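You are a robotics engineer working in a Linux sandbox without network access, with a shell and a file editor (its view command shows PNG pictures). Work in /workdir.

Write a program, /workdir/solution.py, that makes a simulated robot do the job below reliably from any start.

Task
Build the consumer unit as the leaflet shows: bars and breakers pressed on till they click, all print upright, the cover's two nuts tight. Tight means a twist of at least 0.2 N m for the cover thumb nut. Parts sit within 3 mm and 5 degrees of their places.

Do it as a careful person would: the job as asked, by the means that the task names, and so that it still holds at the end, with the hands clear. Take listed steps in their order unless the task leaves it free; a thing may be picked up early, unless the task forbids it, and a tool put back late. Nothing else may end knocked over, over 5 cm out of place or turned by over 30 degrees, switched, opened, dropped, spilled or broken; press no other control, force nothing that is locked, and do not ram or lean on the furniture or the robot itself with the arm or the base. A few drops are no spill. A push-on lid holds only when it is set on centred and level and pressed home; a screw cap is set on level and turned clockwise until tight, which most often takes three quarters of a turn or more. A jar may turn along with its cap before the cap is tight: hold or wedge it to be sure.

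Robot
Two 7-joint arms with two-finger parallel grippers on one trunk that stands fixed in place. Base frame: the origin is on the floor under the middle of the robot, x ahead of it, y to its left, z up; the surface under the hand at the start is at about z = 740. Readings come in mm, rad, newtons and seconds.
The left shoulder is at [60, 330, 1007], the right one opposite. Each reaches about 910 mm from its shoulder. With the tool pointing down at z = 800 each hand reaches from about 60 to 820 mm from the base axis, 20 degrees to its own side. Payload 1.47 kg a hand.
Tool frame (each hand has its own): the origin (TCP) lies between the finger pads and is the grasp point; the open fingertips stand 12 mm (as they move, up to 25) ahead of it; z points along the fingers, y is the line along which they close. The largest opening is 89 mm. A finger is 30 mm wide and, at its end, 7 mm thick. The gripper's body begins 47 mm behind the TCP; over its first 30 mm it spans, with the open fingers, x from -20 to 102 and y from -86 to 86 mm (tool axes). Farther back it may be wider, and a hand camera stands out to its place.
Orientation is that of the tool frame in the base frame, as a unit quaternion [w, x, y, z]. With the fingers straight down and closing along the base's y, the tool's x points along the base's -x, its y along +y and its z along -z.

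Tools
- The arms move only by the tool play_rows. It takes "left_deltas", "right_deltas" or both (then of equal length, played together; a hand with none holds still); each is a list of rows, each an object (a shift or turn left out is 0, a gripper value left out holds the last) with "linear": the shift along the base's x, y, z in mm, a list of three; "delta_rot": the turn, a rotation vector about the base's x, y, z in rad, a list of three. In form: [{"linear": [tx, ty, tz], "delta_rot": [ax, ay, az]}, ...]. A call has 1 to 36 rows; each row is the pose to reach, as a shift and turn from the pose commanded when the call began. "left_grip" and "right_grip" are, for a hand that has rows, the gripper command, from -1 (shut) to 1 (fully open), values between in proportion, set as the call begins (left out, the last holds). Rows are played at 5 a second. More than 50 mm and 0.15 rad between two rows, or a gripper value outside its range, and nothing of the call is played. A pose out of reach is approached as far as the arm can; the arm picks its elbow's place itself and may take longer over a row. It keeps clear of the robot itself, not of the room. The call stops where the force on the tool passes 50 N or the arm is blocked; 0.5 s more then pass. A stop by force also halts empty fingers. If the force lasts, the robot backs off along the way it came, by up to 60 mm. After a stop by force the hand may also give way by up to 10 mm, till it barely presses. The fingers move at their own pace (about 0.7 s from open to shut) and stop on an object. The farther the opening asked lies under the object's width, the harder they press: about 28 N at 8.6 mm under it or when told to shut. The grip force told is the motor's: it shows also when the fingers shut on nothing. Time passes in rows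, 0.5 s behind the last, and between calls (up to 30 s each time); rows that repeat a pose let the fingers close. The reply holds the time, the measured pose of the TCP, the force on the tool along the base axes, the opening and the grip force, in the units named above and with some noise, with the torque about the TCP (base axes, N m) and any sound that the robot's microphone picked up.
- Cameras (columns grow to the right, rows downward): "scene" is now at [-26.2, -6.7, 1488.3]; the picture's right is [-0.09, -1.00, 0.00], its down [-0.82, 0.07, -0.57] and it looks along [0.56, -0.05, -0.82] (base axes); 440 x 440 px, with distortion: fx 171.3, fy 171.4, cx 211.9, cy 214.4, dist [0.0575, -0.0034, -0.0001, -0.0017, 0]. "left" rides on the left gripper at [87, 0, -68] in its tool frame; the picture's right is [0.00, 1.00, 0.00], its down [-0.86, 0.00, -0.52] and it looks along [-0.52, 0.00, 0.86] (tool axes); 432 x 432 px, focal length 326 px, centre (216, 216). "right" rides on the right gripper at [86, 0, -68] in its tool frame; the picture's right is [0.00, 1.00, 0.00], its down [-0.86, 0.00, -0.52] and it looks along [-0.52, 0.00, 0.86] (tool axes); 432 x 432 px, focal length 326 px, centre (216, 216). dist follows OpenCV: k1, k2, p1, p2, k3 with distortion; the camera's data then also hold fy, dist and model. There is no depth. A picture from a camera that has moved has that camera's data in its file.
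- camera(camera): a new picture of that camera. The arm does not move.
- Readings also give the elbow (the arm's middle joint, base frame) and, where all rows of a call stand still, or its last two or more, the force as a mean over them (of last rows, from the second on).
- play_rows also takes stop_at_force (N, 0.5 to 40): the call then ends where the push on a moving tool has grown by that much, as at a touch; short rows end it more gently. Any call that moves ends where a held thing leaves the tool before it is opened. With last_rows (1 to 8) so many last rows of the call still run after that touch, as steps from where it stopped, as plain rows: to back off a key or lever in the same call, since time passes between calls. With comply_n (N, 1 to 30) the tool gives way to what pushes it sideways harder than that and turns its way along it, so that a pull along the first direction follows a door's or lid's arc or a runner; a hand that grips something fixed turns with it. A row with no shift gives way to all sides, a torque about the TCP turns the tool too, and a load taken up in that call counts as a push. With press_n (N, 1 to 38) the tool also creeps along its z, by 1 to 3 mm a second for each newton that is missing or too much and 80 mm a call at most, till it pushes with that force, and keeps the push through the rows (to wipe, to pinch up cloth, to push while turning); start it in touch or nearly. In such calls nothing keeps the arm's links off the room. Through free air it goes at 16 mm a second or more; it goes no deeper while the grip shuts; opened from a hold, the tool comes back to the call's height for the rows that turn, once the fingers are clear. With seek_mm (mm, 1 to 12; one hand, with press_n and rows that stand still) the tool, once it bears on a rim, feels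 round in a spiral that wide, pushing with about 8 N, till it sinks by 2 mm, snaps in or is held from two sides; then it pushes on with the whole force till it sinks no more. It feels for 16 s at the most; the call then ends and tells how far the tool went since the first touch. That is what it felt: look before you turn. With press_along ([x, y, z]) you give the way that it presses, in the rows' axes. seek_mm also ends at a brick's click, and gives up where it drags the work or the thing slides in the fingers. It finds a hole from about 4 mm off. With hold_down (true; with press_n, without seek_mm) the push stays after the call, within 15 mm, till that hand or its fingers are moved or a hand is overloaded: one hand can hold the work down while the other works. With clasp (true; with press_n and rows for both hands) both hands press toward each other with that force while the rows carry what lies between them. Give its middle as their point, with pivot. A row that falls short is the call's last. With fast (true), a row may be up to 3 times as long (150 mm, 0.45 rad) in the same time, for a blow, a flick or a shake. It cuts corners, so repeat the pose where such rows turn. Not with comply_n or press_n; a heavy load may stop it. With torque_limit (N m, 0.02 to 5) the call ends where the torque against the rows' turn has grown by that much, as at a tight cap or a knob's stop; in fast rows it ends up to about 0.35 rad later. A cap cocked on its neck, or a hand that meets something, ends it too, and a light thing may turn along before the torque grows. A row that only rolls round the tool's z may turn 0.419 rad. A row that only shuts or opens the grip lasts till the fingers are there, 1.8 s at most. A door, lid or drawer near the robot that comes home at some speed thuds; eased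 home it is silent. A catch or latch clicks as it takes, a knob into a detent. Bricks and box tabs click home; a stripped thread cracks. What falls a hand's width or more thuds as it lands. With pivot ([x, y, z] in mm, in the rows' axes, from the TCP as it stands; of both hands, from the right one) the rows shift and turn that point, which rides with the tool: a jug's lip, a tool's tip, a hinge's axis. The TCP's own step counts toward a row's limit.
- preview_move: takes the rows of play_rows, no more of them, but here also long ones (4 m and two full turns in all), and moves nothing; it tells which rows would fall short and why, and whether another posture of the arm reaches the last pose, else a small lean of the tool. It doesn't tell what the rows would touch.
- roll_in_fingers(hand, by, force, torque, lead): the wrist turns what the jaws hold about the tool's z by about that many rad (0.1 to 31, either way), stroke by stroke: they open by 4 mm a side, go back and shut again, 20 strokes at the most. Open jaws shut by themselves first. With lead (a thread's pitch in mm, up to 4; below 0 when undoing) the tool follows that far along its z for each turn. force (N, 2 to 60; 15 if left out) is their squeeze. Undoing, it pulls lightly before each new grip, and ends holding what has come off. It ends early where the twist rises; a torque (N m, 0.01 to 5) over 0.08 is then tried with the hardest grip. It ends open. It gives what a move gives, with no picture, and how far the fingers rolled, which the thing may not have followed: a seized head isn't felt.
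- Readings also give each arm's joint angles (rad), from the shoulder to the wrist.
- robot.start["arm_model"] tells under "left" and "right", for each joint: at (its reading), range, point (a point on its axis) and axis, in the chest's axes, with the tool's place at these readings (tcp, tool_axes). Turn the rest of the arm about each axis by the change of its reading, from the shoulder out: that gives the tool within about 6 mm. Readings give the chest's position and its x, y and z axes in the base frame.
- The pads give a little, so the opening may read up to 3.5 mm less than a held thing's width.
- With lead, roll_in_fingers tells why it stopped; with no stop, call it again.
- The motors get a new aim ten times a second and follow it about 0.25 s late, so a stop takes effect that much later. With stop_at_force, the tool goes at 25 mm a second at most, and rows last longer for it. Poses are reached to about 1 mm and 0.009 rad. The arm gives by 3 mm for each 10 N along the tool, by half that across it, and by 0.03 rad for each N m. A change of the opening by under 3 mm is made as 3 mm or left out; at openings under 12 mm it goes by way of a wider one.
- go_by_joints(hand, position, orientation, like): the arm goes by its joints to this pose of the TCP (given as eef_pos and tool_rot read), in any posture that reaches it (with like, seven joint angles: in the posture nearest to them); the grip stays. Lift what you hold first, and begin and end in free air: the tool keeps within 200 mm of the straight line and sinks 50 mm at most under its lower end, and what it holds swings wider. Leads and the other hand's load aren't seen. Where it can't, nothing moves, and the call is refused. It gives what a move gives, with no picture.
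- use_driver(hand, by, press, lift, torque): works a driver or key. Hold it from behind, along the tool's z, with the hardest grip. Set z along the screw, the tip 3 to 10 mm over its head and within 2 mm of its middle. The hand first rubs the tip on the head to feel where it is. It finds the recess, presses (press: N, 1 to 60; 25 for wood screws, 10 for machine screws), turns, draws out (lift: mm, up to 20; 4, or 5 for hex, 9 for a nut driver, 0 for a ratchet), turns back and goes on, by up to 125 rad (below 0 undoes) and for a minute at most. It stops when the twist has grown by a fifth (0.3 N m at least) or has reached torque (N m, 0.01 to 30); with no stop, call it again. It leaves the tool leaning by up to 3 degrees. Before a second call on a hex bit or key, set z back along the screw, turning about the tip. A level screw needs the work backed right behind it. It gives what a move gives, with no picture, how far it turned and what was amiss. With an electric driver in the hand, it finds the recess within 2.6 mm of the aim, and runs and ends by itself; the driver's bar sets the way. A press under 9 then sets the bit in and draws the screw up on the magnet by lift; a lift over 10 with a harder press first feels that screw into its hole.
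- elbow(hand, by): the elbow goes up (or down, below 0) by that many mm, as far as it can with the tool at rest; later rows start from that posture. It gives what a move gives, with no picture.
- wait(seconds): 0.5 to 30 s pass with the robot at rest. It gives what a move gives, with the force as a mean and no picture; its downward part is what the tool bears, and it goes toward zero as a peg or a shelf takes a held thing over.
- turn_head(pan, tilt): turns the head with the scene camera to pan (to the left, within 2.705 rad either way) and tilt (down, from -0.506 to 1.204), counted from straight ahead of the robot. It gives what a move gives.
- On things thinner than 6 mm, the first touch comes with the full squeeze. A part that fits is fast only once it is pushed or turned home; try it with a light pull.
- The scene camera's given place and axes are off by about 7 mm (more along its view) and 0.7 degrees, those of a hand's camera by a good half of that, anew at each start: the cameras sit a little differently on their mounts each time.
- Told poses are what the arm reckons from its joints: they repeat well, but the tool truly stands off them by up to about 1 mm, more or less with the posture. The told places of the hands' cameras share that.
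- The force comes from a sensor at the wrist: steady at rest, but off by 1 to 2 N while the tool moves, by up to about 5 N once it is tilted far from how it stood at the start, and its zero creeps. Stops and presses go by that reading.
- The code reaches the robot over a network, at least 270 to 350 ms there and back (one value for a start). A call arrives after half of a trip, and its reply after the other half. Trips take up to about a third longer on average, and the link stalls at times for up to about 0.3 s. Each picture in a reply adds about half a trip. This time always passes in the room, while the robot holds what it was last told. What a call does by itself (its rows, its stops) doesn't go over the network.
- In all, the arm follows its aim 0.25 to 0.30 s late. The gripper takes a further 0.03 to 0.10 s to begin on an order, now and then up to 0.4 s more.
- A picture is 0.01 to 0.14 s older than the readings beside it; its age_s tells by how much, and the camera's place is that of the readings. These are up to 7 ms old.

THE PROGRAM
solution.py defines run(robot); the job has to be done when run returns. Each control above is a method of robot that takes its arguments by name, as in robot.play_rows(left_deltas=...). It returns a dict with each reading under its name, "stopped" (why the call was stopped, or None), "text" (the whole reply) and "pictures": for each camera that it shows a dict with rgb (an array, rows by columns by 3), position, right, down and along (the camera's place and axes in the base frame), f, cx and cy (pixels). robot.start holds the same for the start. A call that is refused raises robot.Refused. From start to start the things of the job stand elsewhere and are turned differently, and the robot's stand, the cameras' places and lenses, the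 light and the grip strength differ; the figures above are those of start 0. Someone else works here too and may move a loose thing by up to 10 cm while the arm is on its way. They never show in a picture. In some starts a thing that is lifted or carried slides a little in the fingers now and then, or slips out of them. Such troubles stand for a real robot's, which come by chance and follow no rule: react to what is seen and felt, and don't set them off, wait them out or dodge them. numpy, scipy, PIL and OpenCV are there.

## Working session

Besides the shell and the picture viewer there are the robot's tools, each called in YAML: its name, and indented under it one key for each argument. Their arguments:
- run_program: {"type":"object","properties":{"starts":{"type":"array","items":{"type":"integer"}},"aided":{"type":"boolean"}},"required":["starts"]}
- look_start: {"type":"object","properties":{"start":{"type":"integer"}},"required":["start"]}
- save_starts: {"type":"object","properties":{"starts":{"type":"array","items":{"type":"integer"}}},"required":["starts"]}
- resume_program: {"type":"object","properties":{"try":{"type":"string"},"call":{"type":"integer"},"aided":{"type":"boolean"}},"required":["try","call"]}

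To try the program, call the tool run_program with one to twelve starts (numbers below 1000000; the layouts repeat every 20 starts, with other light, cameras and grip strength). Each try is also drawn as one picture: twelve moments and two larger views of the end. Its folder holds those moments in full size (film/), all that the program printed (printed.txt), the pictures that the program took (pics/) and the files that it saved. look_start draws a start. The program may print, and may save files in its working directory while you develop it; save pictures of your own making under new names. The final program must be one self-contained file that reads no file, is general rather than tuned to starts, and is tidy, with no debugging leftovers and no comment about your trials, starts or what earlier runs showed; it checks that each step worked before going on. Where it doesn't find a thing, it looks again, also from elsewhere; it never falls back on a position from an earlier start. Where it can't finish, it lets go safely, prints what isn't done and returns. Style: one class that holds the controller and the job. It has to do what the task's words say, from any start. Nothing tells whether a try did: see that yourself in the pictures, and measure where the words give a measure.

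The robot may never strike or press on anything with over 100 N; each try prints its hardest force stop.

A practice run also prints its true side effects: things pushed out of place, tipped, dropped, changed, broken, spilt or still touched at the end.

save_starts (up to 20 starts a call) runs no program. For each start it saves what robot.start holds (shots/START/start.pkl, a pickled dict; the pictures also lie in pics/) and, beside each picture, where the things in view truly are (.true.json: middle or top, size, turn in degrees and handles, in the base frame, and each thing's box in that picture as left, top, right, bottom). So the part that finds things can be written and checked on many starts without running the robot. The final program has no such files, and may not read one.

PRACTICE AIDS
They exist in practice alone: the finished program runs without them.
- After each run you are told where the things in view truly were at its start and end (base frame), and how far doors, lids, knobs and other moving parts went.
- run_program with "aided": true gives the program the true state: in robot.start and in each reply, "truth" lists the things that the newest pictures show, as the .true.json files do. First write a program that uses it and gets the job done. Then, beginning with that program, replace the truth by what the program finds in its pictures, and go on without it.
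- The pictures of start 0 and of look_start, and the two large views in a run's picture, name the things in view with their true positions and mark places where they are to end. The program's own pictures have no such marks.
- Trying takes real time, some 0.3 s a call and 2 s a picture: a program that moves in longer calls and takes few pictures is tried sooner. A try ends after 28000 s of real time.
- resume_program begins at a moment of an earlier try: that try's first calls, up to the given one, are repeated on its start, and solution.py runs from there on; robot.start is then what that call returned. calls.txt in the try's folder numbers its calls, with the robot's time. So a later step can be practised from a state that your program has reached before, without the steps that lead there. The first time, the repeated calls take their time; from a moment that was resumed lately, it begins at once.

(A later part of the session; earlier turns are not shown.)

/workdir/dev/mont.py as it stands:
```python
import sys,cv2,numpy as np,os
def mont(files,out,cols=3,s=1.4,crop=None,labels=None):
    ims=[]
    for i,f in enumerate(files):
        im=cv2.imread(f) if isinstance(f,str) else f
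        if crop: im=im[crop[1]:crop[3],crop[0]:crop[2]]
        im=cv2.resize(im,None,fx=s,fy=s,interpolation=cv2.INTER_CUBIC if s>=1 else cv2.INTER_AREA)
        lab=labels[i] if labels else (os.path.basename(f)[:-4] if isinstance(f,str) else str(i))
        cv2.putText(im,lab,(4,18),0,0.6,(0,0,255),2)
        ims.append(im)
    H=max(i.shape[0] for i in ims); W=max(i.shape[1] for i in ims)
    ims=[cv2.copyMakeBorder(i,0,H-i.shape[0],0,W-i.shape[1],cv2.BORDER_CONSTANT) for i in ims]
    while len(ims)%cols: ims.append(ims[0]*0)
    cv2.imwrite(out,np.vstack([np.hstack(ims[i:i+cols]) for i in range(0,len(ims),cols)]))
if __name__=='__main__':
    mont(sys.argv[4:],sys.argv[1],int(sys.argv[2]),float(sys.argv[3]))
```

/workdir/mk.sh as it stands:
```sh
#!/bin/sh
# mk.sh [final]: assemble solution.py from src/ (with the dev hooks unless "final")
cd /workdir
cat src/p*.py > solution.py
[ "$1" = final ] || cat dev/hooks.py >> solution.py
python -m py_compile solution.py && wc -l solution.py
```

```bash
cd /workdir; cat src/p6*; grep -n "laid_flat" -A14 src/p4* | head -40; cat dev/hooks3_flip.txt; cat dev/teval.py
```

```text
    # ------------------------------------------------------------ choosing grasps

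    def grasps(self, name):
        shape = self.shape(name)
        shape.grasps = shape.grasps or make_grasps(shape)
        return shape.grasps

    def held_grasp(self, hand):
        """The grasp in which a hand really has its part."""
        held = self.held[hand]
        return SimpleNamespace(**{**vars(held.grasp), "tools": inverse(held.pose)[None]})

    def seats(self, name):
        """The poses, in the base's frame, in which a part fits its place."""
        twins = self.shape(name).twins
        return frame(turn(Z, np.arange(twins) * 2 * np.pi / twins), KINDS[name].seat)

    @staticmethod
    def over_seat(name, tools):
        return shift(max(CARRY_HEIGHT - KINDS[name].seat[2], 45) * Z) @ tools

    @staticmethod
    def stood_off(tools):
        return tools @ shift(-STAND_OFF * Z)

    @staticmethod
    def finger_room(tools, widths, gap, obstacles, cap=5.0):
        """How far the gripper stays from obstacles, both gripping and opened by a gap a side."""
        room = np.zeros(len(tools))
        for width in np.unique(widths):
            boxes = np.concatenate([gripper_boxes(width)[:2], gripper_boxes(min(width + 2 * gap, FULL_OPENING))])
            room[widths == width] = clearance(tools[widths == width, None] @ boxes, obstacles, cap)
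        return room

    def hold_costs(self, name, grasps, pose, seating=False):
        """What speaks against each grasp on a thing at a pose: a leaning tool and want of room."""
        tools = pose @ grasps.tools
        lean = 1 + tools[:, 2, 2]
        cost = np.where(lean < 0.55, grasps.costs + (14 if seating else 3) * lean, np.inf)
        if seating:
            off_centre = dot(grasps.contacts, np.cross(grasps.tools[:, :3, 1], Z))
            cost += (off_centre / 8) ** 2
        usable = np.isfinite(cost)
        room = self.finger_room(tools[usable], grasps.widths[usable], 2.5, self.obstacles(name))
        needed = 0.8 if len(tools) > 1 else -0.5
        cost[usable] += np.where(room > needed, ((5 - room) / 4) ** 2, np.inf)
        return cost

    def with_reach(self, hand, grasps, pose, cost, hover):
        """Keeps the best grasp of each group and adds what it costs a hand to get there."""
        order = np.argsort(cost)[:np.isfinite(cost).sum()]
        leaders = order[np.unique(grasps.groups[order], return_index=True)[1]]
        tools, total = pose @ grasps.tools[leaders], np.full(len(cost), np.inf)
        total[leaders] = cost[leaders] + self.reach(hand, tools, hover(tools))[0]
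        return total

    def seat_costs(self, hand, name, grasps, before=0.0):
        """For each of a part's seats and each grasp, what it costs a hand to put the part there."""
        costs = []
        for seat in self.poses["base"] @ self.seats(name):
            cost = before + self.hold_costs(name, grasps, seat, seating=True)
            costs.append(self.with_reach(hand, grasps, seat, cost, functools.partial(self.over_seat, name)))
        return np.array(costs)

    def plan_meeting(self, name, grips):
        """The cost of, and a pose for, a thing in the air that both hands hold at given tool poses."""
        left, right = (place(grips[hand], -200 * Z) for hand in HANDS)
        middle = (grips["left"][:3, 3] + grips["right"][:3, 3]) / 2
        across = unit(left - right)
        ahead = unit(np.cross(across, left + right - 2 * middle) + 1e-6)
        own = frame(squared(np.stack([ahead, across, np.cross(ahead, across)], 1)), middle)
        attitudes = [turn(Z, yaw) @ turn(X, roll) @ turn(Y, pitch)
                     for yaw, roll, pitch in itertools.product((-0.5, 0, 0.5), (-0.35, 0, 0.35), (0, -0.5))]
        spots = np.array(list(itertools.product((380, 480), (-100, 30, 160), [self.table + 170])))
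        poses = (frame(np.array(attitudes)[:, None], spots) @ inverse(own)).reshape(-1, 4, 4)
        beside_base = abs(place(inverse(self.poses["base"]), place(poses, middle))[:, :2]) - (118, 100)
        cost = 0.02 * np.clip(70 - beside_base.max(1), 0, 100)
        obstacles, arms = self.obstacles(name), {}
        for hand in HANDS:
            tools = poses @ grips[hand]
            cost[clearance(tools[:, None] @ gripper_boxes(FULL_OPENING), obstacles, 25) < 25] = np.inf
            extra, postures = self.reach(hand, tools, self.stood_off(tools))
            cost, arms[hand] = cost + 0.5 * extra, self.forward(hand, postures)[1]
        for best in np.argsort(cost)[:10]:
            if np.isfinite(cost[best]) and clearance(arms["left"][best], arms["right"][best]) > 15:
                return cost[best], poses[best]
        return np.inf, None

    def plan_hand_over(self, giver, name, grasps, costs):
        """The best way to pass a part on for seating: cost, the giver's grasp, the taker's, the part's pose."""
        taker, finals, pairs = OTHER[giver], self.grasps(name), []
        firsts = np.argsort(costs)[:min(np.isfinite(costs).sum(), 60)]
        seating = self.seat_costs(taker, name, finals).min(0) if len(firsts) else np.zeros(0)
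        for final in np.argsort(seating)[:min(np.isfinite(seating).sum(), 10)]:
            boxes = gripper_boxes(min(finals.widths[final] + 12, FULL_OPENING))
            boxes = np.concatenate([finals.tools[final] @ shift(-back * Z) @ boxes for back in (0, 35)])
            room = np.minimum(*(self.finger_room(grasps.tools[firsts] @ shift(-back * Z), grasps.widths[firsts],
                                                 5, boxes, 15) for back in (0, 35)))
            total = costs[firsts] + seating[final] + np.where(room > 3, ((15 - room) / 10) ** 2, np.inf)
            pairs += [(total[k], firsts[k], final) for k in np.argsort(total)[:2] if np.isfinite(total[k])]
        best = np.inf, None, None, None
        for cost, first, final in sorted(pairs)[:8]:
            if cost + HAND_OVER_COST + 0.3 < best[0]:
                extra, pose = self.plan_meeting(name, {giver: grasps.tools[first], taker: finals.tools[final]})
                if cost + HAND_OVER_COST + extra < best[0]:
                    best = cost + HAND_OVER_COST + extra, first, subset(finals, final), pose
        return best

    def laying_costs(self, name, grasps):
        """For each way of resting and each grasp, the pose in which to let a part go, and what speaks against it.

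        Only by way of the table can a nut be turned upright, so that counts for more.
        """
        shape = self.shape(name)
        rests = np.array([self.lying(shape, rest) for rest in SQUARELY])[:, None]
        tools = rests @ grasps.tools
        fingers = np.array([gripper_boxes(min(width + 8, FULL_OPENING)) for width in grasps.widths])
        drops = np.maximum(self.table - lowest(tools[:, :, None] @ fingers), 0)
        costs = ((12 if name in NUTS else 3) * (1 - rests[..., 2, 2]) + drops / 2 + 3 * (1 + tools[..., 2, 2])
                 + (place(rests, shape.centre)[..., 2] - self.table) / 10)
        return shift(drops[..., None] * Z) @ rests, np.where((tools[..., 2, 2] < -0.45) & (drops < 20), costs, np.inf)

    def plan_pick(self, name):
        """The hand and the grasp with which to pick a part up, or None if there is none.

        It goes to its place in that grasp, or after a hand-over, or else to a handier spot.
        """
        grasps, pose, plans = self.grasps(name), self.poses[name], []
        picking = self.hold_costs(name, grasps, pose)
        for missed in self.missed:
            picking += 3 * (length((grasps.tools - missed)[:, :3] @ (0, 0, 40, 1)) < 15)
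        for hand in HANDS:
            alone = self.with_reach(hand, grasps, pose, picking, self.stood_off)
            if np.isfinite(alone.min()):
                usable = np.flatnonzero(np.isfinite(alone))
                cost = alone[usable] + np.minimum(self.laying_costs(name, subset(grasps, usable))[1].min(0), 40)
                plans.append((cost.min() + 50, hand, usable[cost.argmin()]))
                for cost in self.seat_costs(hand, name, grasps, picking):
                    cost = self.with_reach(hand, grasps, pose, cost, self.stood_off)
                    plans.append((cost.min(), hand, cost.argmin()))
                if name in BARS + MODULES and min(plans)[0] > alone.min() + HAND_OVER_COST + 1:
                    cost, first = self.plan_hand_over(hand, name, grasps, alone)[:2]
                    plans.append((cost, hand, first or 0))
        if not plans:
            return None
        _, hand, index = min(plans)
        return hand, subset(grasps, index)

    def plan_drag(self, name):
        """A hand, its pose with the shut fingers on top of a part, and a way to draw the part to more room."""
        pose, shape, obstacles = self.poses[name], self.shape(name), self.obstacles(name)
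        centre, fingers = place(pose, shape.centre), gripper_boxes(0)
        tools = frame(turn(Z, np.arange(12) * np.pi / 6) @ turn(X, np.pi), centre)
        tools = shift(np.arange(120.0)[:, None, None] * Z) @ np.concatenate([tools @ shift(x * X) for x in (0, 9, -9)])
        touching = (clearance(tools[..., None, :, :] @ fingers, pose @ shape.boxes) < 0).sum(0)
        tools, plans = tools[np.minimum(touching, 119), np.arange(len(touching))], []
        off_centre = length(tools[:, :2, 3] - centre[:2]) / 9
        reach = {hand: self.reach(hand, tools, self.stood_off(tools))[0] + off_centre for hand in HANDS}
        compass = turn(Z, np.arange(8) * np.pi / 4) @ self.poses["base"][:3, 0]
        for way in np.concatenate([span * compass for span in (15, 35, 65)]):
            path = shift(np.linspace(0 * way, way, 5))[:, None]
            room = clearance(path[:, None] @ tools[:, None] @ fingers, obstacles).min(0)
            blocked = -clearance(shift(3 * Z) @ path[1:] @ pose @ shape.boxes, obstacles, 0).min()
            tried = sum(length(centre + way - goal) < 12 for goal in self.drawn_to)
            cost = (min(self.hold_costs(name, self.grasps(name), shift(way) @ pose).min(), 8) + blocked + 3 * tried
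                    + max(330 - centre[0] - way[0], 0) / 20 + length(way) / 60 + self.random.random())
            for hand in HANDS:
                total = np.where(room > 1, cost + reach[hand] + 3 / np.maximum(room, 1), np.inf)
                plans.append((total.min(), hand, tools[total.argmin()], way))
        cost, *plan = min(plans, key=lambda plan: plan[0])
        if not np.isfinite(cost):
            raise RuntimeError("no hand can get at it")
        return plan

    def plan_put_down(self, hand):
        """A pose on bare table for what a hand holds, as handy for both hands as can be."""
        held, spots = self.held[hand], np.array(self.spots)
        shape, grasp = self.shape(held.name), self.held_grasp(hand)
        spots = np.unique(np.round((spots[:, None] + spots).reshape(-1, 2) / 60), axis=0) * 30
        rests, laying = self.laying_costs(held.name, grasp)
        moves = frame(turn(Z, np.arange(8) * np.pi / 4)[:, None], np.pad(spots, ((0, 0), (0, 1)))).reshape(-1, 1, 4, 4)
        poses = (moves @ rests[np.isfinite(laying)]).reshape(-1, 4, 4)
        tools, centres = poses @ grasp.tools, place(poses, shape.centre)
        room = clearance(poses[:, None] @ shape.boxes, self.solids(), 40)
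        farthest = np.max([length(centres - self.arms[h].points[0]) for h in HANDS], 0)
        cost = (np.tile(laying[np.isfinite(laying)], len(moves)) + np.where(room > 8, (40 - room) / 10, np.inf)
                + abs(farthest - 620) / 50 + np.maximum(380 - centres[:, 0], 0) / 30)
        best = np.argsort(cost)[:min(np.isfinite(cost).sum(), 400)]
        best = best[self.finger_room(tools[best], grasp.widths.repeat(len(best)), 4, self.obstacles()) > -0.5]
        cost = cost[best] + self.reach(hand, tools[best], shift(CARRY_HEIGHT * Z) @ tools[best])[0]
        if not np.isfinite(cost).any():
            raise RuntimeError("there is no place to put it down")
        return poses[best[cost.argmin()]]
206:    def laid_flat(self, shape, pose):
207-        """The nearest pose in which a shape lies squarely on the table."""
208-        rest = max(SQUARELY, key=lambda rest: pose[2, :3] @ rest[2])
209-        yaw = angle_about(Z, X, pose[:3, :3] @ rest[0])
210-        return self.lying(shape, rest, place(pose, shape.centre)[:2], yaw)
211-
212-    def template(self, shape, rest):
213-        """The edges and the faces that a resting shape shows from above, about its centre."""
214-        def some(mask, count):
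215-            own = np.flatnonzero(mask)
216-            return own[np.linspace(0, len(own) - 1, min(len(own), count)).astype(int)]
217-
218-        pose = self.lying(shape, rest)
219-        solids, sky = pose @ shape.boxes, np.array([0, 0, 1e5])
220-        points, ways = place(pose, shape.edges), rotate(rest, shape.edge_ways)
# nut flip experiment
def dev_run(p):
    global PARTS
    PARTS = NUTS[:1]
    b = Builder(p); b.explore()
    if 'first nut' not in b.poses: b.search()
    b.laid['first nut'] = -Z; b.note('first nut', b.poses['first nut'])
    def tighten(self, name): log('WOULD TIGHTEN')
    Builder.tighten = tighten
    def after(s, r, t, name, pose):
        if name == 'first nut': log('    noted', pose6(s.poses[name]), 'up', float(s.poses[name][2, 2]), [(t['centre'], t['tilt']) for t in s.robot.truth or [] if 'nut' in t['name']])
    _wrap('note', after)
    b.build()
"""teval.py [indices]: detect_tumbled on the recorded cases"""
from off import *
if os.environ.get('P'): exec(open(os.environ['P']).read())
cases=pickle.load(open('tcases.pkl','rb')); idx=list(map(int,sys.argv[1:])) or range(len(cases))
if os.environ.get('HALF'): idx=list(idx)[int(os.environ['HALF'])-1::2]
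b=builder(); good=bad=0; T=0
def load(i):
    run,name,ns,tg,t,was=cases[i]; run='/workdir/runs/'+run
    shots=[rec(run,n)[0] for n in ns]; st=rec(run,ns[-1])[1]; b.__dict__.update(st); done=list(b.done); b.shapes['base']=base_shape()
    if not isinstance(b.placed,dict): b.placed={}
    b.done=done[:-1]
    if done: b.count_as_done(done[-1])
    b.poses.pop(name,None); b.placed.pop(name,None); b.lost[name]=tg
    b.review(shots,list(b.poses))
    return name,shots,tg,t
for i in idx:
    name,shots,tg,t=load(i); t0=time.process_time()
    if 'base' not in b.poses: continue
    b.detect_tumbled(name,shots,(tg[:2]-190,tg[:2]+190)); T+=time.process_time()-t0
    p=b.poses.get(name); sh=b.shape(name)
    if p is not None:
        lo=(sh.boxes[:,:3,3]-extent(sh.boxes)).min(0); hi=(sh.boxes[:,:3,3]+extent(sh.boxes)).max(0)
        c=place(p,(lo+hi)/2); tilt=np.degrees(np.arccos(p[2,2])); b.poses.pop(name); sc=b.sighting([name],p,shots,TUMBLED,()).scores[name]
    if t and p is not None:
        dt=abs(tilt-t['tilt']); dt=min(dt,abs(180-tilt-t['tilt'])) if name in NUTS else dt
        ok=length(c-t['centre'])<6 and dt<9; msg='err %.1f tilt %.0f/%.0f score %.2f'%(length(c-t['centre']),tilt,t['tilt'],sc)
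    else: ok=t is None and p is None; msg='truth %s found %s'%(t and t['tilt'],None if p is None else (c.round(),round(sc,2)))
    good+=ok; bad+=not ok
    if not ok or os.environ.get('ALL'): print(i,'ok ' if ok else 'BAD',name,msg,flush=True)
print('good',good,'bad',bad,'cpu each %.1f'%(T/(good+bad)))
```

```bash
cd /workdir/dev; (HALF=1 python teval.py > /tmp/h1.txt 2>&1 &) ; HALF=2 python teval.py > /tmp/h2.txt 2>&1; sleep 45; cat /tmp/h1.txt /tmp/h2.txt
```

```text
Still running in the background as job /tmp/bash_jobs.1000/0d353cff41b0 (pid 12607).
```

```bash
cat /tmp/h1.txt /tmp/h2.txt; ps aux | grep teval | head -5; cat /tmp/bash_jobs.1000/0d353cff41b0/rc
```

```text
36 BAD first nut err 5.2 tilt 90/0 score 0.69
50 BAD neutral bar truth 0 found None
54 BAD light breaker truth 137 found None
56 BAD first nut err 145.6 tilt 25/180 score 0.33
58 BAD first nut truth 180 found None
60 BAD first nut err 213.4 tilt 89/0 score 0.39
good 25 bad 6 cpu each 18.5
21 BAD second nut truth None found (array([769., 661., 752.]), np.float64(0.48))
33 BAD fridge breaker truth None found (array([406., -86., 837.]), np.float64(0.41))
good 28 bad 2 cpu each 18.6
agent    12633  0.0  0.0   4320  2616 ?        S    09:52   0:00 grep teval
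0
```

```bash
cd /workdir; cp dev/hooks3_flip.txt dev/hooks3.py; ./mk.sh
```

```text
2125 solution.py
```

run_program:
  starts: [172,173,174,175]
  aided: true

```text
start 172: the program ran to its end; ended at 622 s after 304 calls; force stops 0; side effects: none; picture: runs/034_start172/film.png
truly, at the start (base frame, mm): consumer unit base middle [527.0, -177.0, 776.0], turned -88.0 degrees; consumer unit cover middle [427.0, -478.0, 750.0], turned -32.0 degrees; neutral terminal bar middle [317.0, -229.0, 747.0], turned 145.0 degrees; earth terminal bar middle [363.0, -53.0, 747.0], turned -138.0 degrees; insulated busbar middle [278.0, -20.0, 746.0], turned -88.0 degrees; main switch module middle [593.0, 304.0, 758.0], turned -160.0 degrees; earth leakage module middle [615.0, 23.0, 758.0], turned -7.0 degrees; hob breaker module middle [545.0, 148.0, 749.0], turned 84.0 degrees; oven breaker module middle [396.0, 98.0, 749.0], turned 61.0 degrees; socket breaker module middle [390.0, 358.0, 749.0], turned 148.0 degrees; fridge breaker module middle [330.0, -138.0, 749.0], turned 82.0 degrees; light breaker module middle [363.0, 221.0, 749.0], turned -137.0 degrees; cover thumb nut middle [673.0, -320.0, 748.0], turned -92.0 degrees; cover thumb nut middle [633.0, -455.0, 748.0], turned -39.0 degrees
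truly, at the end (base frame, mm): consumer unit base middle [527.0, -177.0, 776.0], turned -88.0 degrees; consumer unit cover middle [427.0, -478.0, 750.0], turned -32.0 degrees; neutral terminal bar middle [317.0, -229.0, 747.0], turned 145.0 degrees; earth terminal bar middle [363.0, -53.0, 747.0], turned -138.0 degrees; insulated busbar middle [278.0, -20.0, 746.0], turned -88.0 degrees; main switch module middle [593.0, 304.0, 758.0], turned -160.0 degrees; earth leakage module middle [615.0, 23.0, 758.0], turned -7.0 degrees; hob breaker module middle [545.0, 148.0, 749.0], turned 84.0 degrees; oven breaker module middle [396.0, 98.0, 749.0], turned 61.0 degrees; socket breaker module middle [390.0, 358.0, 749.0], turned 148.0 degrees; fridge breaker module middle [330.0, -138.0, 749.0], turned 82.0 degrees; light breaker module middle [363.0, 221.0, 749.0], turned -137.0 degrees; cover thumb nut middle [673.0, -320.0, 748.0], turned -92.0 degrees; cover thumb nut middle [531.0, -278.0, 811.0], turned -128.0 degrees

start 173: the program ran to its end; ended at 204 s after 106 calls; force stops 0; side effects: none; picture: runs/034_start173/film.png
truly, at the start (base frame, mm): consumer unit base middle [695.0, -109.0, 776.0], turned 98.0 degrees; consumer unit cover middle [571.0, -390.0, 750.0], turned -83.0 degrees; neutral terminal bar middle [510.0, -163.0, 747.0], turned 62.0 degrees; earth terminal bar middle [482.0, 250.0, 747.0], turned -164.0 degrees; insulated busbar middle [683.0, 194.0, 746.0], turned -156.0 degrees; main switch module middle [752.0, 94.0, 758.0], turned 87.0 degrees; earth leakage module middle [613.0, 85.0, 758.0], turned -80.0 degrees; hob breaker module middle [449.0, 28.0, 749.0], turned 158.0 degrees; oven breaker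 module middle [832.0, 215.0, 749.0], turned -102.0 degrees; socket breaker module middle [570.0, 447.0, 749.0], turned -60.0 degrees; fridge breaker module middle [470.0, 141.0, 749.0], turned -87.0 degrees; light breaker module middle [565.0, 373.0, 749.0], turned -60.0 degrees; cover thumb nut middle [841.0, -293.0, 748.0], turned -69.0 degrees
truly, at the end (base frame, mm): consumer unit base middle [695.0, -110.0, 776.0], turned 98.0 degrees; consumer unit cover middle [571.0, -390.0, 750.0], turned -83.0 degrees; neutral terminal bar middle [510.0, -163.0, 747.0], turned 62.0 degrees; earth terminal bar middle [482.0, 250.0, 747.0], turned -164.0 degrees; insulated busbar middle [683.0, 194.0, 746.0], turned -156.0 degrees; main switch module middle [752.0, 94.0, 758.0], turned 87.0 degrees; earth leakage module middle [613.0, 85.0, 758.0], turned -80.0 degrees; hob breaker module middle [449.0, 28.0, 749.0], turned 158.0 degrees; oven breaker module middle [832.0, 215.0, 749.0], turned -102.0 degrees; socket breaker module middle [570.0, 447.0, 749.0], turned -60.0 degrees; fridge breaker module middle [470.0, 141.0, 749.0], turned -87.0 degrees; light breaker module middle [565.0, 373.0, 749.0], turned -60.0 degrees; cover thumb nut middle [680.0, -10.0, 811.0], turned -52.0 degrees

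start 174: the program ran to its end; ended at 645 s after 280 calls; force stops 0; side effects: none; picture: runs/034_start174/film.png
truly, at the start (base frame, mm): consumer unit base middle [552.0, -120.0, 776.0], turned -92.0 degrees; consumer unit cover middle [490.0, -417.0, 750.0], turned -134.0 degrees; neutral terminal bar middle [355.0, -206.0, 747.0], turned -16.0 degrees; earth terminal bar middle [390.0, 11.0, 747.0], turned -176.0 degrees; insulated busbar middle [418.0, -100.0, 753.0], turned -90.0 degrees; main switch module middle [644.0, 58.0, 758.0], turned 83.0 degrees; earth leakage module middle [365.0, 249.0, 758.0], turned 7.0 degrees; hob breaker module middle [419.0, 123.0, 749.0], turned 121.0 degrees; oven breaker module middle [658.0, 176.0, 749.0], turned -26.0 degrees; socket breaker module middle [540.0, 148.0, 749.0], turned -134.0 degrees; fridge breaker module middle [344.0, -76.0, 749.0], turned 134.0 degrees; light breaker module middle [526.0, 363.0, 749.0], turned 118.0 degrees; cover thumb nut middle [772.0, -380.0, 748.0], turned -14.0 degrees; cover thumb nut middle [707.0, -44.0, 748.0], turned -137.0 degrees
truly, at the end (base frame, mm): consumer unit base middle [552.0, -121.0, 776.0], turned -92.0 degrees; consumer unit cover middle [490.0, -417.0, 750.0], turned -134.0 degrees; neutral terminal bar middle [355.0, -206.0, 747.0], turned -16.0 degrees; earth terminal bar middle [390.0, 11.0, 747.0], turned -176.0 degrees; insulated busbar middle [418.0, -100.0, 753.0], turned -90.0 degrees; main switch module middle [644.0, 58.0, 758.0], turned 83.0 degrees; earth leakage module middle [365.0, 249.0, 758.0], turned 7.0 degrees; hob breaker module middle [419.0, 123.0, 749.0], turned 121.0 degrees; oven breaker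 module middle [658.0, 176.0, 749.0], turned -26.0 degrees; socket breaker module middle [540.0, 148.0, 749.0], turned -134.0 degrees; fridge breaker module middle [344.0, -76.0, 749.0], turned 134.0 degrees; light breaker module middle [526.0, 363.0, 749.0], turned 118.0 degrees; cover thumb nut middle [772.0, -380.0, 748.0], turned -14.0 degrees; cover thumb nut middle [546.0, -220.0, 816.0], turned -15.0 degrees

start 175: the program ran to its end; ended at 264 s after 125 calls; force stops 0; side effects: none; picture: runs/034_start175/film.png
truly, at the start (base frame, mm): consumer unit base middle [515.0, -7.0, 776.0], turned -89.0 degrees; consumer unit cover middle [468.0, -290.0, 750.0], turned -86.0 degrees; neutral terminal bar middle [321.0, -127.0, 747.0], turned -76.0 degrees; earth terminal bar middle [540.0, 143.0, 747.0], turned 180.0 degrees; insulated busbar middle [372.0, 224.0, 746.0], turned 86.0 degrees; main switch module middle [344.0, 475.0, 758.0], turned -92.0 degrees; earth leakage module middle [567.0, 493.0, 758.0], turned -168.0 degrees; hob breaker module middle [543.0, 229.0, 749.0], turned -1.0 degrees; oven breaker module middle [288.0, 254.0, 749.0], turned -161.0 degrees; socket breaker module middle [595.0, 341.0, 749.0], turned -130.0 degrees; fridge breaker module middle [443.0, 226.0, 749.0], turned -170.0 degrees; light breaker module middle [286.0, 376.0, 749.0], turned -132.0 degrees; cover thumb nut middle [652.0, 50.0, 748.0], turned -102.0 degrees; cover thumb nut middle [691.0, -185.0, 748.0], turned 172.0 degrees
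truly, at the end (base frame, mm): consumer unit base middle [514.0, -7.0, 776.0], turned -89.0 degrees; consumer unit cover middle [468.0, -290.0, 750.0], turned -86.0 degrees; neutral terminal bar middle [321.0, -127.0, 747.0], turned -76.0 degrees; earth terminal bar middle [540.0, 143.0, 747.0], turned 180.0 degrees; insulated busbar middle [372.0, 224.0, 746.0], turned 86.0 degrees; main switch module middle [344.0, 475.0, 758.0], turned -92.0 degrees; earth leakage module middle [567.0, 493.0, 758.0], turned -168.0 degrees; hob breaker module middle [543.0, 229.0, 749.0], turned -1.0 degrees; oven breaker module middle [288.0, 254.0, 749.0], turned -161.0 degrees; socket breaker module middle [595.0, 341.0, 749.0], turned -130.0 degrees; fridge breaker module middle [443.0, 226.0, 749.0], turned -170.0 degrees; light breaker module middle [286.0, 376.0, 749.0], turned -132.0 degrees; cover thumb nut middle [516.0, -108.0, 802.0], turned 166.0 degrees
```

```bash
cd /workdir; for s in 172 173 174 175; do echo "--- $s"; grep -E "^ *[0-9.]* *(==|TROUBLE|DONE|WOULD)|noted|TROUBLE|WOULD" runs/034_start$s/log.txt | cut -c1-190 | head -60; done
```

```text
--- 172
== explore @0 []
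== pick @53 first nut []
== pass_on @65 right ['first nut']
== search @71 []
    noted [508.96  69.04 752.94  86.16  39.83 -37.26] up -0.046 [([673.0, -320.0, 748.0], 0), ([509.0, 61.0, 753.0], 90)]
== pick @83 first nut []
== pass_on @97 right ['first nut']
TROUBLE advance it is the other way round
== pass_on @108 right ['first nut']
== search @112 []
    noted [500.88  42.67 751.26 127.14  -0.3  127.14] up 0.000 [([673.0, -320.0, 748.0], 0), ([509.0, 43.0, 753.0], 90)]
== pick @124 first nut []
TROUBLE advance the first nut is no longer where it was
== search @129 []
    noted [500.89  42.95 751.26  -0.68  90.     0.68] up 0.000 [([673.0, -320.0, 748.0], 0), ([509.0, 43.0, 753.0], 90)]
== pick @140 first nut []
TROUBLE advance the first nut is no longer where it was
== search @145 []
    noted [ 500.77   42.34  751.26 -126.55   -1.59 -126.55] up 0.000 [([673.0, -320.0, 748.0], 0), ([509.0, 43.0, 753.0], 90)]
== look_over @156 []
== search @182 []
== pick @254 first nut []
TROUBLE advance the first nut is no longer where it was
== search @259 []
    noted [500.85  43.03 751.26 126.16  -2.43 126.16] up -0.000 [([673.0, -320.0, 748.0], 0), ([509.0, 43.0, 753.0], 90)]
== pick @271 first nut []
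== pass_on @284 left ['first nut']
== fasten @302 first nut []
WOULD TIGHTEN
DONE first nut t 617.100
== withdraw @302 []
--- 173
== explore @0 []
== pick @57 first nut []
TROUBLE advance it slipped out of the fingers
== search @71 []
    noted [ 838.64 -301.74  739.31   -0.      0.     -2.94] up 1.000 [([718.0, -405.0, 748.0], 0), ([839.0, -302.0, 748.0], 0)]
== pick @82 first nut []
== pass_on @94 right ['first nut']
== fasten @105 first nut []
WOULD TIGHTEN
DONE first nut t 201.700
== withdraw @105 []
--- 174
== explore @0 []
== pick @56 first nut []
== pass_on @69 left ['first nut']
TROUBLE advance it slipped out of the fingers
== search @70 []
    noted [490.26 -31.32 755.37 -61.09 -67.69 -54.57] up 0.058 [([772.0, -380.0, 748.0], 0), ([488.0, -24.0, 756.0], 90)]
== pick @81 first nut []
== search @90 []
    noted [490.92 -25.64 747.57 -20.74  -4.75  50.05] up 0.936 [([772.0, -380.0, 748.0], 0), ([490.0, -24.0, 755.0], 23)]
== pick @101 first nut []
TROUBLE advance it has to be taken in another way
== pick @105 first nut []
== search @113 []
    noted [486.54 -34.56 748.04 -27.55   0.69  85.19] up 0.906 [([485.0, -32.0, 756.0], 29)]
== pick @123 first nut []
TROUBLE advance it has to be taken in another way
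== look_over @127 []
== pick @154 first nut []
TROUBLE advance it has to be taken in another way
== pick @158 first nut []
== search @166 []
    noted [471.81 -23.63 743.91   3.36   1.18 -26.73] up 0.998 [([473.0, -24.0, 751.0], 0)]
== pick @178 first nut []
TROUBLE advance the first nut is no longer where it was
== search @182 []
    noted [474.53 -23.5  743.37   0.25  -8.61  19.9 ] up 0.989 [([473.0, -24.0, 751.0], 0)]
== pick @193 first nut []
== search @201 []
    noted [475.26 -46.62 744.     0.27  -0.71  -3.87] up 1.000 [([475.0, -47.0, 751.0], 0)]
== pick @212 first nut []
TROUBLE advance it has to be taken in another way
== look_over @216 []
== pick @243 first nut []
== pass_on @255 right ['first nut']
== fasten @278 first nut []
WOULD TIGHTEN
DONE first nut t 639.200
== withdraw @278 []
--- 175
== explore @0 []
== pick @58 first nut []
== pass_on @74 right ['first nut']
== search @79 []
    noted [350.04  56.49 754.16 -25.77  98.04 -14.85] up -0.190 [([359.0, 56.0, 753.0], 90)]
== pick @90 first nut []
== pass_on @104 right ['first nut']
== fasten @124 first nut []
WOULD TIGHTEN
DONE first nut t 260.800
== withdraw @124 []
```

```bash
cd /workdir/dev; cat off.py | head -60; cat ptest.py | head -40; ls ../runs/034_start172/rec | tr '\n' ' '
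```

```text
"""offline access to the program's code and to recorded runs"""
import os; os.environ['OMP_NUM_THREADS']=os.environ['OPENBLAS_NUM_THREADS']='1'
import sys,pickle,glob,time
sys.path.insert(0,'/workdir/dev')
from mont import mont
exec(compile(''.join(open(f).read() for f in sorted(glob.glob('/workdir/src/p*.py'))),'/workdir/solution.py','exec'))
np.set_printoptions(precision=2,suppress=True,linewidth=200)
def pose6(p): return np.r_[p[:3, 3], np.degrees(turn_vector(p[:3, :3]))]
log=lambda *a:None
_B=None
def builder(s=0):
    global _B
    r=SimpleNamespace(start=pickle.load(open(f'/workdir/shots/{s}/start.pkl','rb')),Refused=KeyError)
    b=Builder(r)
    if _B: b.shapes=_B.shapes
    _B=b
    return b
def rec(run,n):
    d,st,truth=pickle.load(open(f'{run}/rec/{n:04d}.pkl','rb')); d['rgb']=d['rgb'].astype('f4')
    if 'told' in d:
        d['tool']=d['told']@inverse(CAMERA); st['mount']={h:CAMERA@m for h,m in st['mount'].items()}
    return SimpleNamespace(**d),st,truth
def recs(run): return [int(os.path.basename(f)[:-4]) for f in sorted(glob.glob(run+'/rec/*.pkl'))]
def rundir(s): return sorted(glob.glob(f'/workdir/runs/*_start{s}'))[-1]
def overlay(b,shot,items,s=2):
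    im=cv2.resize(shot.rgb.astype(np.uint8)[:,:,::-1].copy(),None,fx=s,fy=s,interpolation=cv2.INTER_CUBIC)
    if not items: return im
    sol=np.concatenate([p@sh.boxes for sh,p in items])
    for sh,p in items:
        P=place(p,sh.edges); P=P[b.in_sight(shot,P,sol)]
        for u in b.project(shot,P)[0]: cv2.circle(im,tuple(int(v) for v in ((u+.5)*s-.5)*16),12,(255,0,255),-1,cv2.LINE_AA,4)
    return im
def items(b):
    it=[(b.shape(n),p) for n,p in b.poses.items()]
    return it+[(b.shape(v.name),b.tool(h)@v.pose) for h,v in b.held.items()]
from off import *
def state(run,n):
    b=builder(); shot,st,truth=rec('/workdir/runs/'+run,n); b.__dict__.update(st); done=list(b.done); b.done=done[:-1]; b.shapes['base']=base_shape()
    if done: b.count_as_done(done[-1])
    return b
def show(b,name):
    t=time.time(); r=b.plan_pick(name)
    if not r:
        h,tool,way=b.plan_drag(name); print('drag',h,pose6(inverse(b.poses['base'])@tool),rotate(b.poses['base'][:3,:3].T,way),time.time()-t); b.poses[name]=shift(way)@b.poses[name]; return
    h,g=r; T=b.poses[name]@g.tools[0]; print(h,'lean %.0f'%np.degrees(np.arccos(-T[2,2])),'tip',place(g.tools[0],finger_tip(g.widths[0])*Z),'t %.1f'%(time.time()-t),end=' ')
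    b.poses.pop(name); b.held[h]=SimpleNamespace(name=name,pose=inverse(g.tools[0]),grasp=g,doubts=0)
    if np.isfinite(b.seat_costs(h,name,g).min()): print('SEAT'); b.held={}; return True
    p=b.plan_put_down(h); T=p@g.tools[0]; d=lowest(p@b.shape(name).boxes)-b.table; print('-> up',p[2,2].round(2),'lean %.0f'%np.degrees(np.arccos(-T[2,2])),'drop %.1f'%d,p[:3,3].round()); b.held={}; b.poses[name]=shift(-d*Z)@p
if __name__=='__main__':
    b=state('028_start130',1003); b.poses['first nut']=b.poses['first nut']@UPSIDE_DOWN
    for _ in range(5):
        if show(b,'first nut'): break
    b=state('028_start122',1373)
    for _ in range(5):
        if show(b,'second nut'): break
    b=state('028_start128',[n for n in recs('/workdir/runs/028_start128') if n>300][0])
    for _ in range(5):
        if show(b,'neutral bar'): break
0004.pkl 0007.pkl 0010.pkl 0013.pkl 0017.pkl 0020.pkl 0023.pkl 0026.pkl 0029.pkl 0032.pkl 0036.pkl 0039.pkl 0042.pkl 0046.pkl 0049.pkl 0053.pkl 0057.pkl 0062.pkl 0065.pkl 0077.pkl 0080.pkl 0083.pkl 0088.pkl 0094.pkl 0097.pkl 0101.pkl 0104.pkl 0117.pkl 0120.pkl 0124.pkl 0128.pkl 0133.pkl 0136.pkl 0140.pkl 0144.pkl 0149.pkl 0152.pkl 0156.pkl 0160.pkl 0163.pkl 0166.pkl 0169.pkl 0173.pkl 0176.pkl 0179.pkl 0182.pkl 0186.pkl 0189.pkl 0192.pkl 0196.pkl 0199.pkl 0202.pkl 0206.pkl 0209.pkl 0212.pkl 0215.pkl 0219.pkl 0222.pkl 0225.pkl 0228.pkl 0232.pkl 0235.pkl 0238.pkl 0241.pkl 0245.pkl 0248.pkl 0251.pkl 0254.pkl 0258.pkl 0263.pkl 0266.pkl 0271.pkl 0275.pkl 0281.pkl 0284.pkl 0288.pkl 0292.pkl 
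```

```bash
cd /workdir; cat src/p4*
```

```text
    # ------------------------------------------------------------ seeing

    def shoot(self, hand):
        """A picture with the tool's pose and the parts of the robot that may block the view."""
        self.command("wait", seconds=0.5)
        picture = self.robot.camera(camera=hand)["pictures"][hand]
        rgb, f, other = np.asarray(picture["rgb"], np.uint8), picture["f"], OTHER[hand]
        blockers = [self.tool(hand) @ gripper_boxes(self.width(hand))[:8],
                    self.tool(other) @ gripper_boxes(self.width(other)), self.forward(other, self.joints(other))[1]]
        return SimpleNamespace(
            hand=hand, rgb=rgb.astype("f4"), tool=self.tool(hand), blockers=np.concatenate(blockers),
            lens=np.array([[f, 0, picture["cx"] - 0.5], [0, f, picture["cy"] - 0.5], [0, 0, 1]]),
            level=max(np.percentile(rgb.max(-1), 90), 1.0))

    def camera(self, shot):
        return shot.tool @ self.mount[shot.hand]

    def project(self, shot, points):
        """The pixels of points, and their depths."""
        camera = self.camera(shot)
        rays = (points - camera[:3, 3]) @ camera[:3, :3] @ shot.lens.T
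        return rays[..., :2] / np.maximum(rays[..., 2:], 1), rays[..., 2]

    def in_sight(self, shot, points, solids):
        """Which points lie in the picture with neither the solids nor the robot before them."""
        pixels, depth = self.project(shot, points)
        seen = (depth > 20) & (pixels > 4).all(1) & (pixels < shot.rgb.shape[0] - 5).all(1)
        eye = self.camera(shot)[:3, 3]
        seen[seen] = ~hidden(points[seen], eye, solids)
        seen[seen] = ~hidden(points[seen], eye, shot.blockers, skin=-1.8)
        return seen

    @staticmethod
    def sample(shot, pixels):
        pixels = np.asarray(pixels, np.float32)
        flat = pixels.reshape(len(pixels), -1, 2)
        colours = cv2.remap(shot.rgb, flat, None, cv2.INTER_LINEAR, borderMode=cv2.BORDER_REPLICATE)
        return colours.reshape(pixels.shape[:-1] + (3,))

    def balanced(self, shot, colours):
        """Colours without the camera's cast, on a scale where the picture's bright parts are 1."""
        return colours * (self.gains[shot.hand] / shot.level).astype("f4")

    def likeness(self, colours, material):
        """How well balanced colours match a material, from 0 to 1; brass may also glint."""
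        low, high = np.float32(COLOURS[material]).T
        hsv = cv2.cvtColor(colours.reshape(1, -1, 3), cv2.COLOR_RGB2HSV)[0]
        off = hsv - (low + high) / 2
        off[:, 0] = ((off[:, 0] + 180) % 360 - 180) * (hsv[:, 1] > 0.14)
        off = np.maximum(abs(off) - (high - low) / 2, 0) / np.float32((0.3 * (high - low)[0], 0.07, 0.07))
        match = np.exp(-0.5 * dot(off, off)).reshape(colours.shape[:-1])
        return np.maximum(match, self.likeness(colours, "glint")) if material == "brass" else match

    def find_edges(self, shot, points, ways, reach):
        """For points on model edges, the picture's nearest strong edge within a reach in pixels.

        Gives the edges' normals in the picture, the offsets along them and the contrasts.
        """
        pixels = self.project(shot, points)[0]
        along = unit(self.project(shot, points + 0.1 * ways)[0] - pixels)
        normals = along[:, ::-1] * (1, -1)
        steps = np.arange(-reach - 1, reach + 1.01, 0.5)
        across = pixels[:, None] + normals[:, None] * steps[:, None]
        profile = sum(self.sample(shot, across + k * along[:, None]) for k in (-1.2, 0, 1.2)) / 3
        slope = length(profile[:, 2:] - profile[:, :-2])
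        before, at, after = slope[:, :-2], slope[:, 1:-1], slope[:, 2:]
        steps = steps[2:-2]
        merit = np.sqrt(at) * (at >= before) * (at >= after) * np.exp(-0.5 * (steps / reach) ** 2)
        best = np.arange(len(points)), merit.argmax(1)
        bend = np.minimum(before[best] - 2 * at[best] + after[best], -1e-6)
        offsets = steps[best[1]] + 0.25 * np.clip((before[best] - after[best]) / bend, -1, 1)
        contrast = (merit[best] > 0) * at[best] / (profile.mean((1, 2)) + 0.25 * shot.level)
        return normals, offsets, contrast

    def edge_equations(self, shot, points, ways, reach):
        """Robustly weighted edge offsets, and their change per mm that each point moves."""
        normals, offsets, contrast = self.find_edges(shot, points, ways, reach)
        pixels = self.project(shot, points)[0]
        rates = np.stack([dot(self.project(shot, points + 0.01 * axis)[0] - pixels, normals) / 0.01
                          for axis in (X, Y, Z)], 1)
        weights = np.clip((contrast - 0.03) / 0.09, 0, 1)
        return rates, offsets, weights

    @staticmethod
    def solve(rows, offsets, weights, reach, prior, drift):
        """One robust least-squares step, drawn back by the prior against the drift so far."""
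        step = np.zeros(rows.shape[1])
        for scale in (reach, reach / 2.5, reach / 5):
            trust = weights / (1 + ((offsets - rows @ step) / scale) ** 2) ** 2
            normal = (rows.T * trust) @ rows + np.diag(prior)
            step = np.linalg.solve(normal, (rows.T * trust) @ offsets - prior * drift)
        return step

    @staticmethod
    def motion_rows(rates, points, axes, pivot):
        """The offsets' change with a shift along, and a turn about, axes through a pivot."""
        return np.hstack([rates @ axes, np.cross(points - pivot, rates) @ axes])

    @staticmethod
    def nudged(pose, step, axes, pivot):
        angle = axes @ step[3:]
        return shift(axes @ step[:3]) @ spin(unit(angle), length(angle), pivot) @ pose

    def fit(self, shape, pose, shots, others, slack=ON_TABLE, axes=np.eye(3), reaches=(5, 3, 2)):
        """Moves a shape till its edges lie on those in the pictures.

        `slack` tells how far it may be off along and about the axes; `others` may hide it.
        """
        drift, seen = np.zeros(6), None
        for reach in reaches:
            points, ways = place(pose, shape.edges), rotate(pose[:3, :3], shape.edge_ways)
            if seen is None or reach == reaches[-1]:
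                solids = np.concatenate([pose @ shape.boxes, others])
                seen = [self.in_sight(shot, points, solids) for shot in shots]
            found = [(points[s],) + self.edge_equations(shot, points[s], ways[s], reach)
                     for shot, s in zip(shots, seen) if s.any()]
            if not found:
                break
            points, rates, offsets, weights = map(np.concatenate, zip(*found))
            pivot = place(pose, shape.centre)
            step = self.solve(self.motion_rows(rates, points, axes, pivot), offsets, weights,
                              reach, np.asarray(slack) ** -2.0, drift)
            pose, drift = self.nudged(pose, step, axes, pivot), drift + step
        return pose

    def judge(self, shape, pose, shots, others, paints):
        """How well the pictures bear out a shape at a pose.

        Gives the share of it in view, the share of its edges found and, for each paint,
        how well its colours match.
        """
        solids = np.concatenate([pose @ shape.boxes, others])
        points, ways = place(pose, shape.edges), rotate(pose[:3, :3], shape.edge_ways)
        faces, normals = place(pose, shape.faces), rotate(pose[:3, :3], shape.normals)
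        hits, colours, materials, share, confirmed = [], [], [], 0.0, np.zeros(len(points))
        for shot in shots:
            eye = self.camera(shot)[:3, 3]
            seen = self.in_sight(shot, points, solids)
            if seen.sum() < 8:
                continue
            share = max(share, seen.sum() / (~hidden(points, eye, pose @ shape.boxes)).sum())
            _, offsets, contrast = self.find_edges(shot, points[seen], ways[seen], 2)
            hits.append(np.clip((contrast - 0.03) / 0.05, 0, 1) * np.exp(-0.5 * (offsets / 0.9) ** 2))
            confirmed[seen] = np.maximum(confirmed[seen], hits[-1])
            seen = dot(unit(eye - faces), normals) > 0.35
            seen[seen] = self.in_sight(shot, faces[seen], solids)
            if seen.any():
                colours.append(self.balanced(shot, self.sample(shot, self.project(shot, faces[seen])[0])))
                materials.append(shape.materials[seen])
        if not colours:
            return 0.0, 0.0, dict.fromkeys(paints, 0.0)
        colours, materials = np.concatenate(colours), np.concatenate(materials)
        match = {}
        for paint in paints:
            fits = [self.likeness(colours[materials == m], paint if m == "paint" else m).mean()
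                    for m in np.unique(materials)]
            match[paint] = np.exp(np.log(np.maximum(fits, 0.01)).mean())
            if paint and "paint" not in materials:
                match[paint] *= 0.5
        return share, (confirmed if shape.whole else np.concatenate(hits)).mean(), match

    def overhead(self, shots, weights, area, height, cell):
        """The pictures laid onto a level plane: their colours, and their edges by doubled angle."""
        plane = np.array([[cell, 0, area[0, 0]], [0, cell, area[0, 1]], [0, 0, height], [0, 0, 1]])
        size = tuple(int(n) + 1 for n in (area[1] - area[0]) / cell)
        colours, edges = np.zeros(size[::-1] + (3,), "f4"), np.zeros(size[::-1] + (2,), "f4")
        total = np.full(size[::-1] + (1,), 1e-6, "f4")
        for shot, weight in zip(shots, weights):
            camera = self.camera(shot)
            warp = dict(M=shot.lens @ inverse(camera)[:3] @ plane, dsize=size,
                        flags=cv2.INTER_LINEAR | cv2.WARP_INVERSE_MAP)
            blur = 0.35 * cell * shot.lens[0, 0] / abs(camera[2, 3] - height)
            view = cv2.warpPerspective(self.balanced(shot, cv2.GaussianBlur(shot.rgb, None, blur)), **warp)
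            weight = cv2.erode(cv2.warpPerspective(weight, **warp), None)[..., None]
            logs = cv2.log(view + 0.2)
            gx, gy = cv2.Sobel(logs, -1, 1, 0, scale=1 / 8), cv2.Sobel(logs, -1, 0, 1, scale=1 / 8)
            add = np.ones((1, 3), "f4")
            xx, xy, yy = (cv2.transform(product, add) for product in (gx * gx, gx * gy, gy * gy))
            edges += weight * np.dstack([xx - yy, 2 * xy]) / (xx + yy + 0.006)[..., None]
            colours += weight * view
            total += weight
        return colours / total, cv2.GaussianBlur(edges / total, None, 0.7)

    def view_weights(self, shot, solids, height=0.0):
        """Favours the pixels that look straight down; leaves out the fingers, and solids above a height."""
        camera, size = self.camera(shot), shot.rgb.shape[0]
        columns, rows = np.meshgrid(*[np.linspace(0, size - 1, 24)] * 2)
        rays = unit(np.dstack([columns, rows, np.ones_like(rows)]) @ inverse(shot.lens).T @ camera[:3, :3].T)
        weights = cv2.resize(np.clip(-rays[..., 2], 0, 1).astype("f4") ** 8, (size, size))
        solids = np.concatenate([shot.blockers[:8], solids])
        corners = place(solids[:, None], list(itertools.product((-1, 1), repeat=3)))
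        corners = corners[corners[..., 2].max(1) > height]
        corners[..., 2] = np.maximum(corners[..., 2], height)
        for pixels, depths in zip(*self.project(shot, corners)):
            if depths.min() > 5:
                cv2.fillConvexPoly(weights, cv2.convexHull(pixels.astype(np.int32)), 0)
        return weights

    def lying(self, shape, rest, position=(0, 0), yaw=0.0, ground=0.0):
        """The pose of a shape that rests on the table with its centre over a position."""
        pose = frame(turn(Z, yaw) @ rest)
        pose[:2, 3] = position - place(pose, shape.centre)[:2]
        pose[2, 3] = self.table + ground - lowest(pose @ shape.boxes)
        return pose

    def laid_flat(self, shape, pose):
        """The nearest pose in which a shape lies squarely on the table."""
        rest = max(SQUARELY, key=lambda rest: pose[2, :3] @ rest[2])
        yaw = angle_about(Z, X, pose[:3, :3] @ rest[0])
        return self.lying(shape, rest, place(pose, shape.centre)[:2], yaw)

    def template(self, shape, rest):
        """The edges and the faces that a resting shape shows from above, about its centre."""
        def some(mask, count):
            own = np.flatnonzero(mask)
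            return own[np.linspace(0, len(own) - 1, min(len(own), count)).astype(int)]

        pose = self.lying(shape, rest)
        solids, sky = pose @ shape.boxes, np.array([0, 0, 1e5])
        points, ways = place(pose, shape.edges), rotate(rest, shape.edge_ways)
        level = (abs(ways[:, 2]) < 0.7) & (points[:, 2] < self.table + 100)
        if shape.box_edges:
            level &= ~hidden(points + 0.1 * Z, sky, solids, skin=-0.01)
        level = some(level, min(90, int(20 + 0.7 * shape.radius)))
        faces = place(pose, shape.faces)
        top = (rotate(rest, shape.normals)[:, 2] > 0.3) & (faces[:, 2] < self.table + 100)
        top &= ~hidden(faces, sky, solids)
        top = [i for material in np.unique(shape.materials) for i in some(top & (shape.materials == material), 14)]
        return points[level], np.arctan2(ways[level, 1], ways[level, 0]), faces[top], shape.materials[top]

    def propose(self, shape, rest, paints, views, area, count, grounds=(0,)):
        """The likeliest poses of a resting shape with their scores, by sliding its template over overhead views."""
        cell = 3.0 if shape.radius < 100 else 6.0
        points, angles, faces, materials = self.template(shape, rest)
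        if not len(points) or not len(faces):
            return []
        reach = int(length(np.concatenate([points, faces])[:, :2]).max() / cell) + 2

        @functools.cache
        def response(level, key):
            colours, edges = views(self.table + level, cell)
            if isinstance(key, str):
                match = np.max([self.likeness(colours, m) for m in (paints if key == "paint" else [key])], 0)
            else:
                match = -edges @ np.float32([np.cos(key * np.pi / 6), np.sin(key * np.pi / 6)])
            return np.pad((100 * match).astype(np.int16), reach)

        def mean(places, keys, yaw):
            cells = np.round((places @ turn(Z, yaw).T - self.table * Z) / (cell, cell, 6)).astype(int).tolist()
            totals = np.zeros((len(grounds),) + views(self.table, cell)[1].shape[:2], np.int16)
            for (total, ground), ((i, j, k), key) in itertools.product(zip(totals, grounds), zip(cells, keys)):
                total += response(6 * k + ground, key)[j + reach:, i + reach:][:total.shape[0], :total.shape[1]]
            return np.maximum(totals, 0) * np.float32(0.01 / max(len(keys), 1))

        best, best_yaw = -1, 0
        low, high = shape.yaws if rest[2, 2] == 1 else (-np.pi, np.pi)
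        for yaw in np.arange(low, high + 1e-6, np.pi / (reach + 8)):
            bins = (np.round((angles + yaw) * 12 / np.pi).astype(int) % 12).tolist()
            score = mean(points, bins, yaw) * mean(faces, materials, yaw)
            best_yaw = np.where(score > best, np.float32(yaw), best_yaw)
            best = np.maximum(best, score)
        found = []
        for ground, scores, yaws in zip(grounds, best, best_yaw):
            rows, columns = np.nonzero((scores == cv2.dilate(scores, np.ones((9, 9), np.uint8))) & (scores > 0.04))
            order = np.argsort(-scores[rows, columns])[:count]
            found += [(scores[j, i], self.lying(shape, rest, area[0] + cell * np.array([i, j]), yaws[j, i], ground))
                      for j, i in zip(rows[order], columns[order])]
        return found
```

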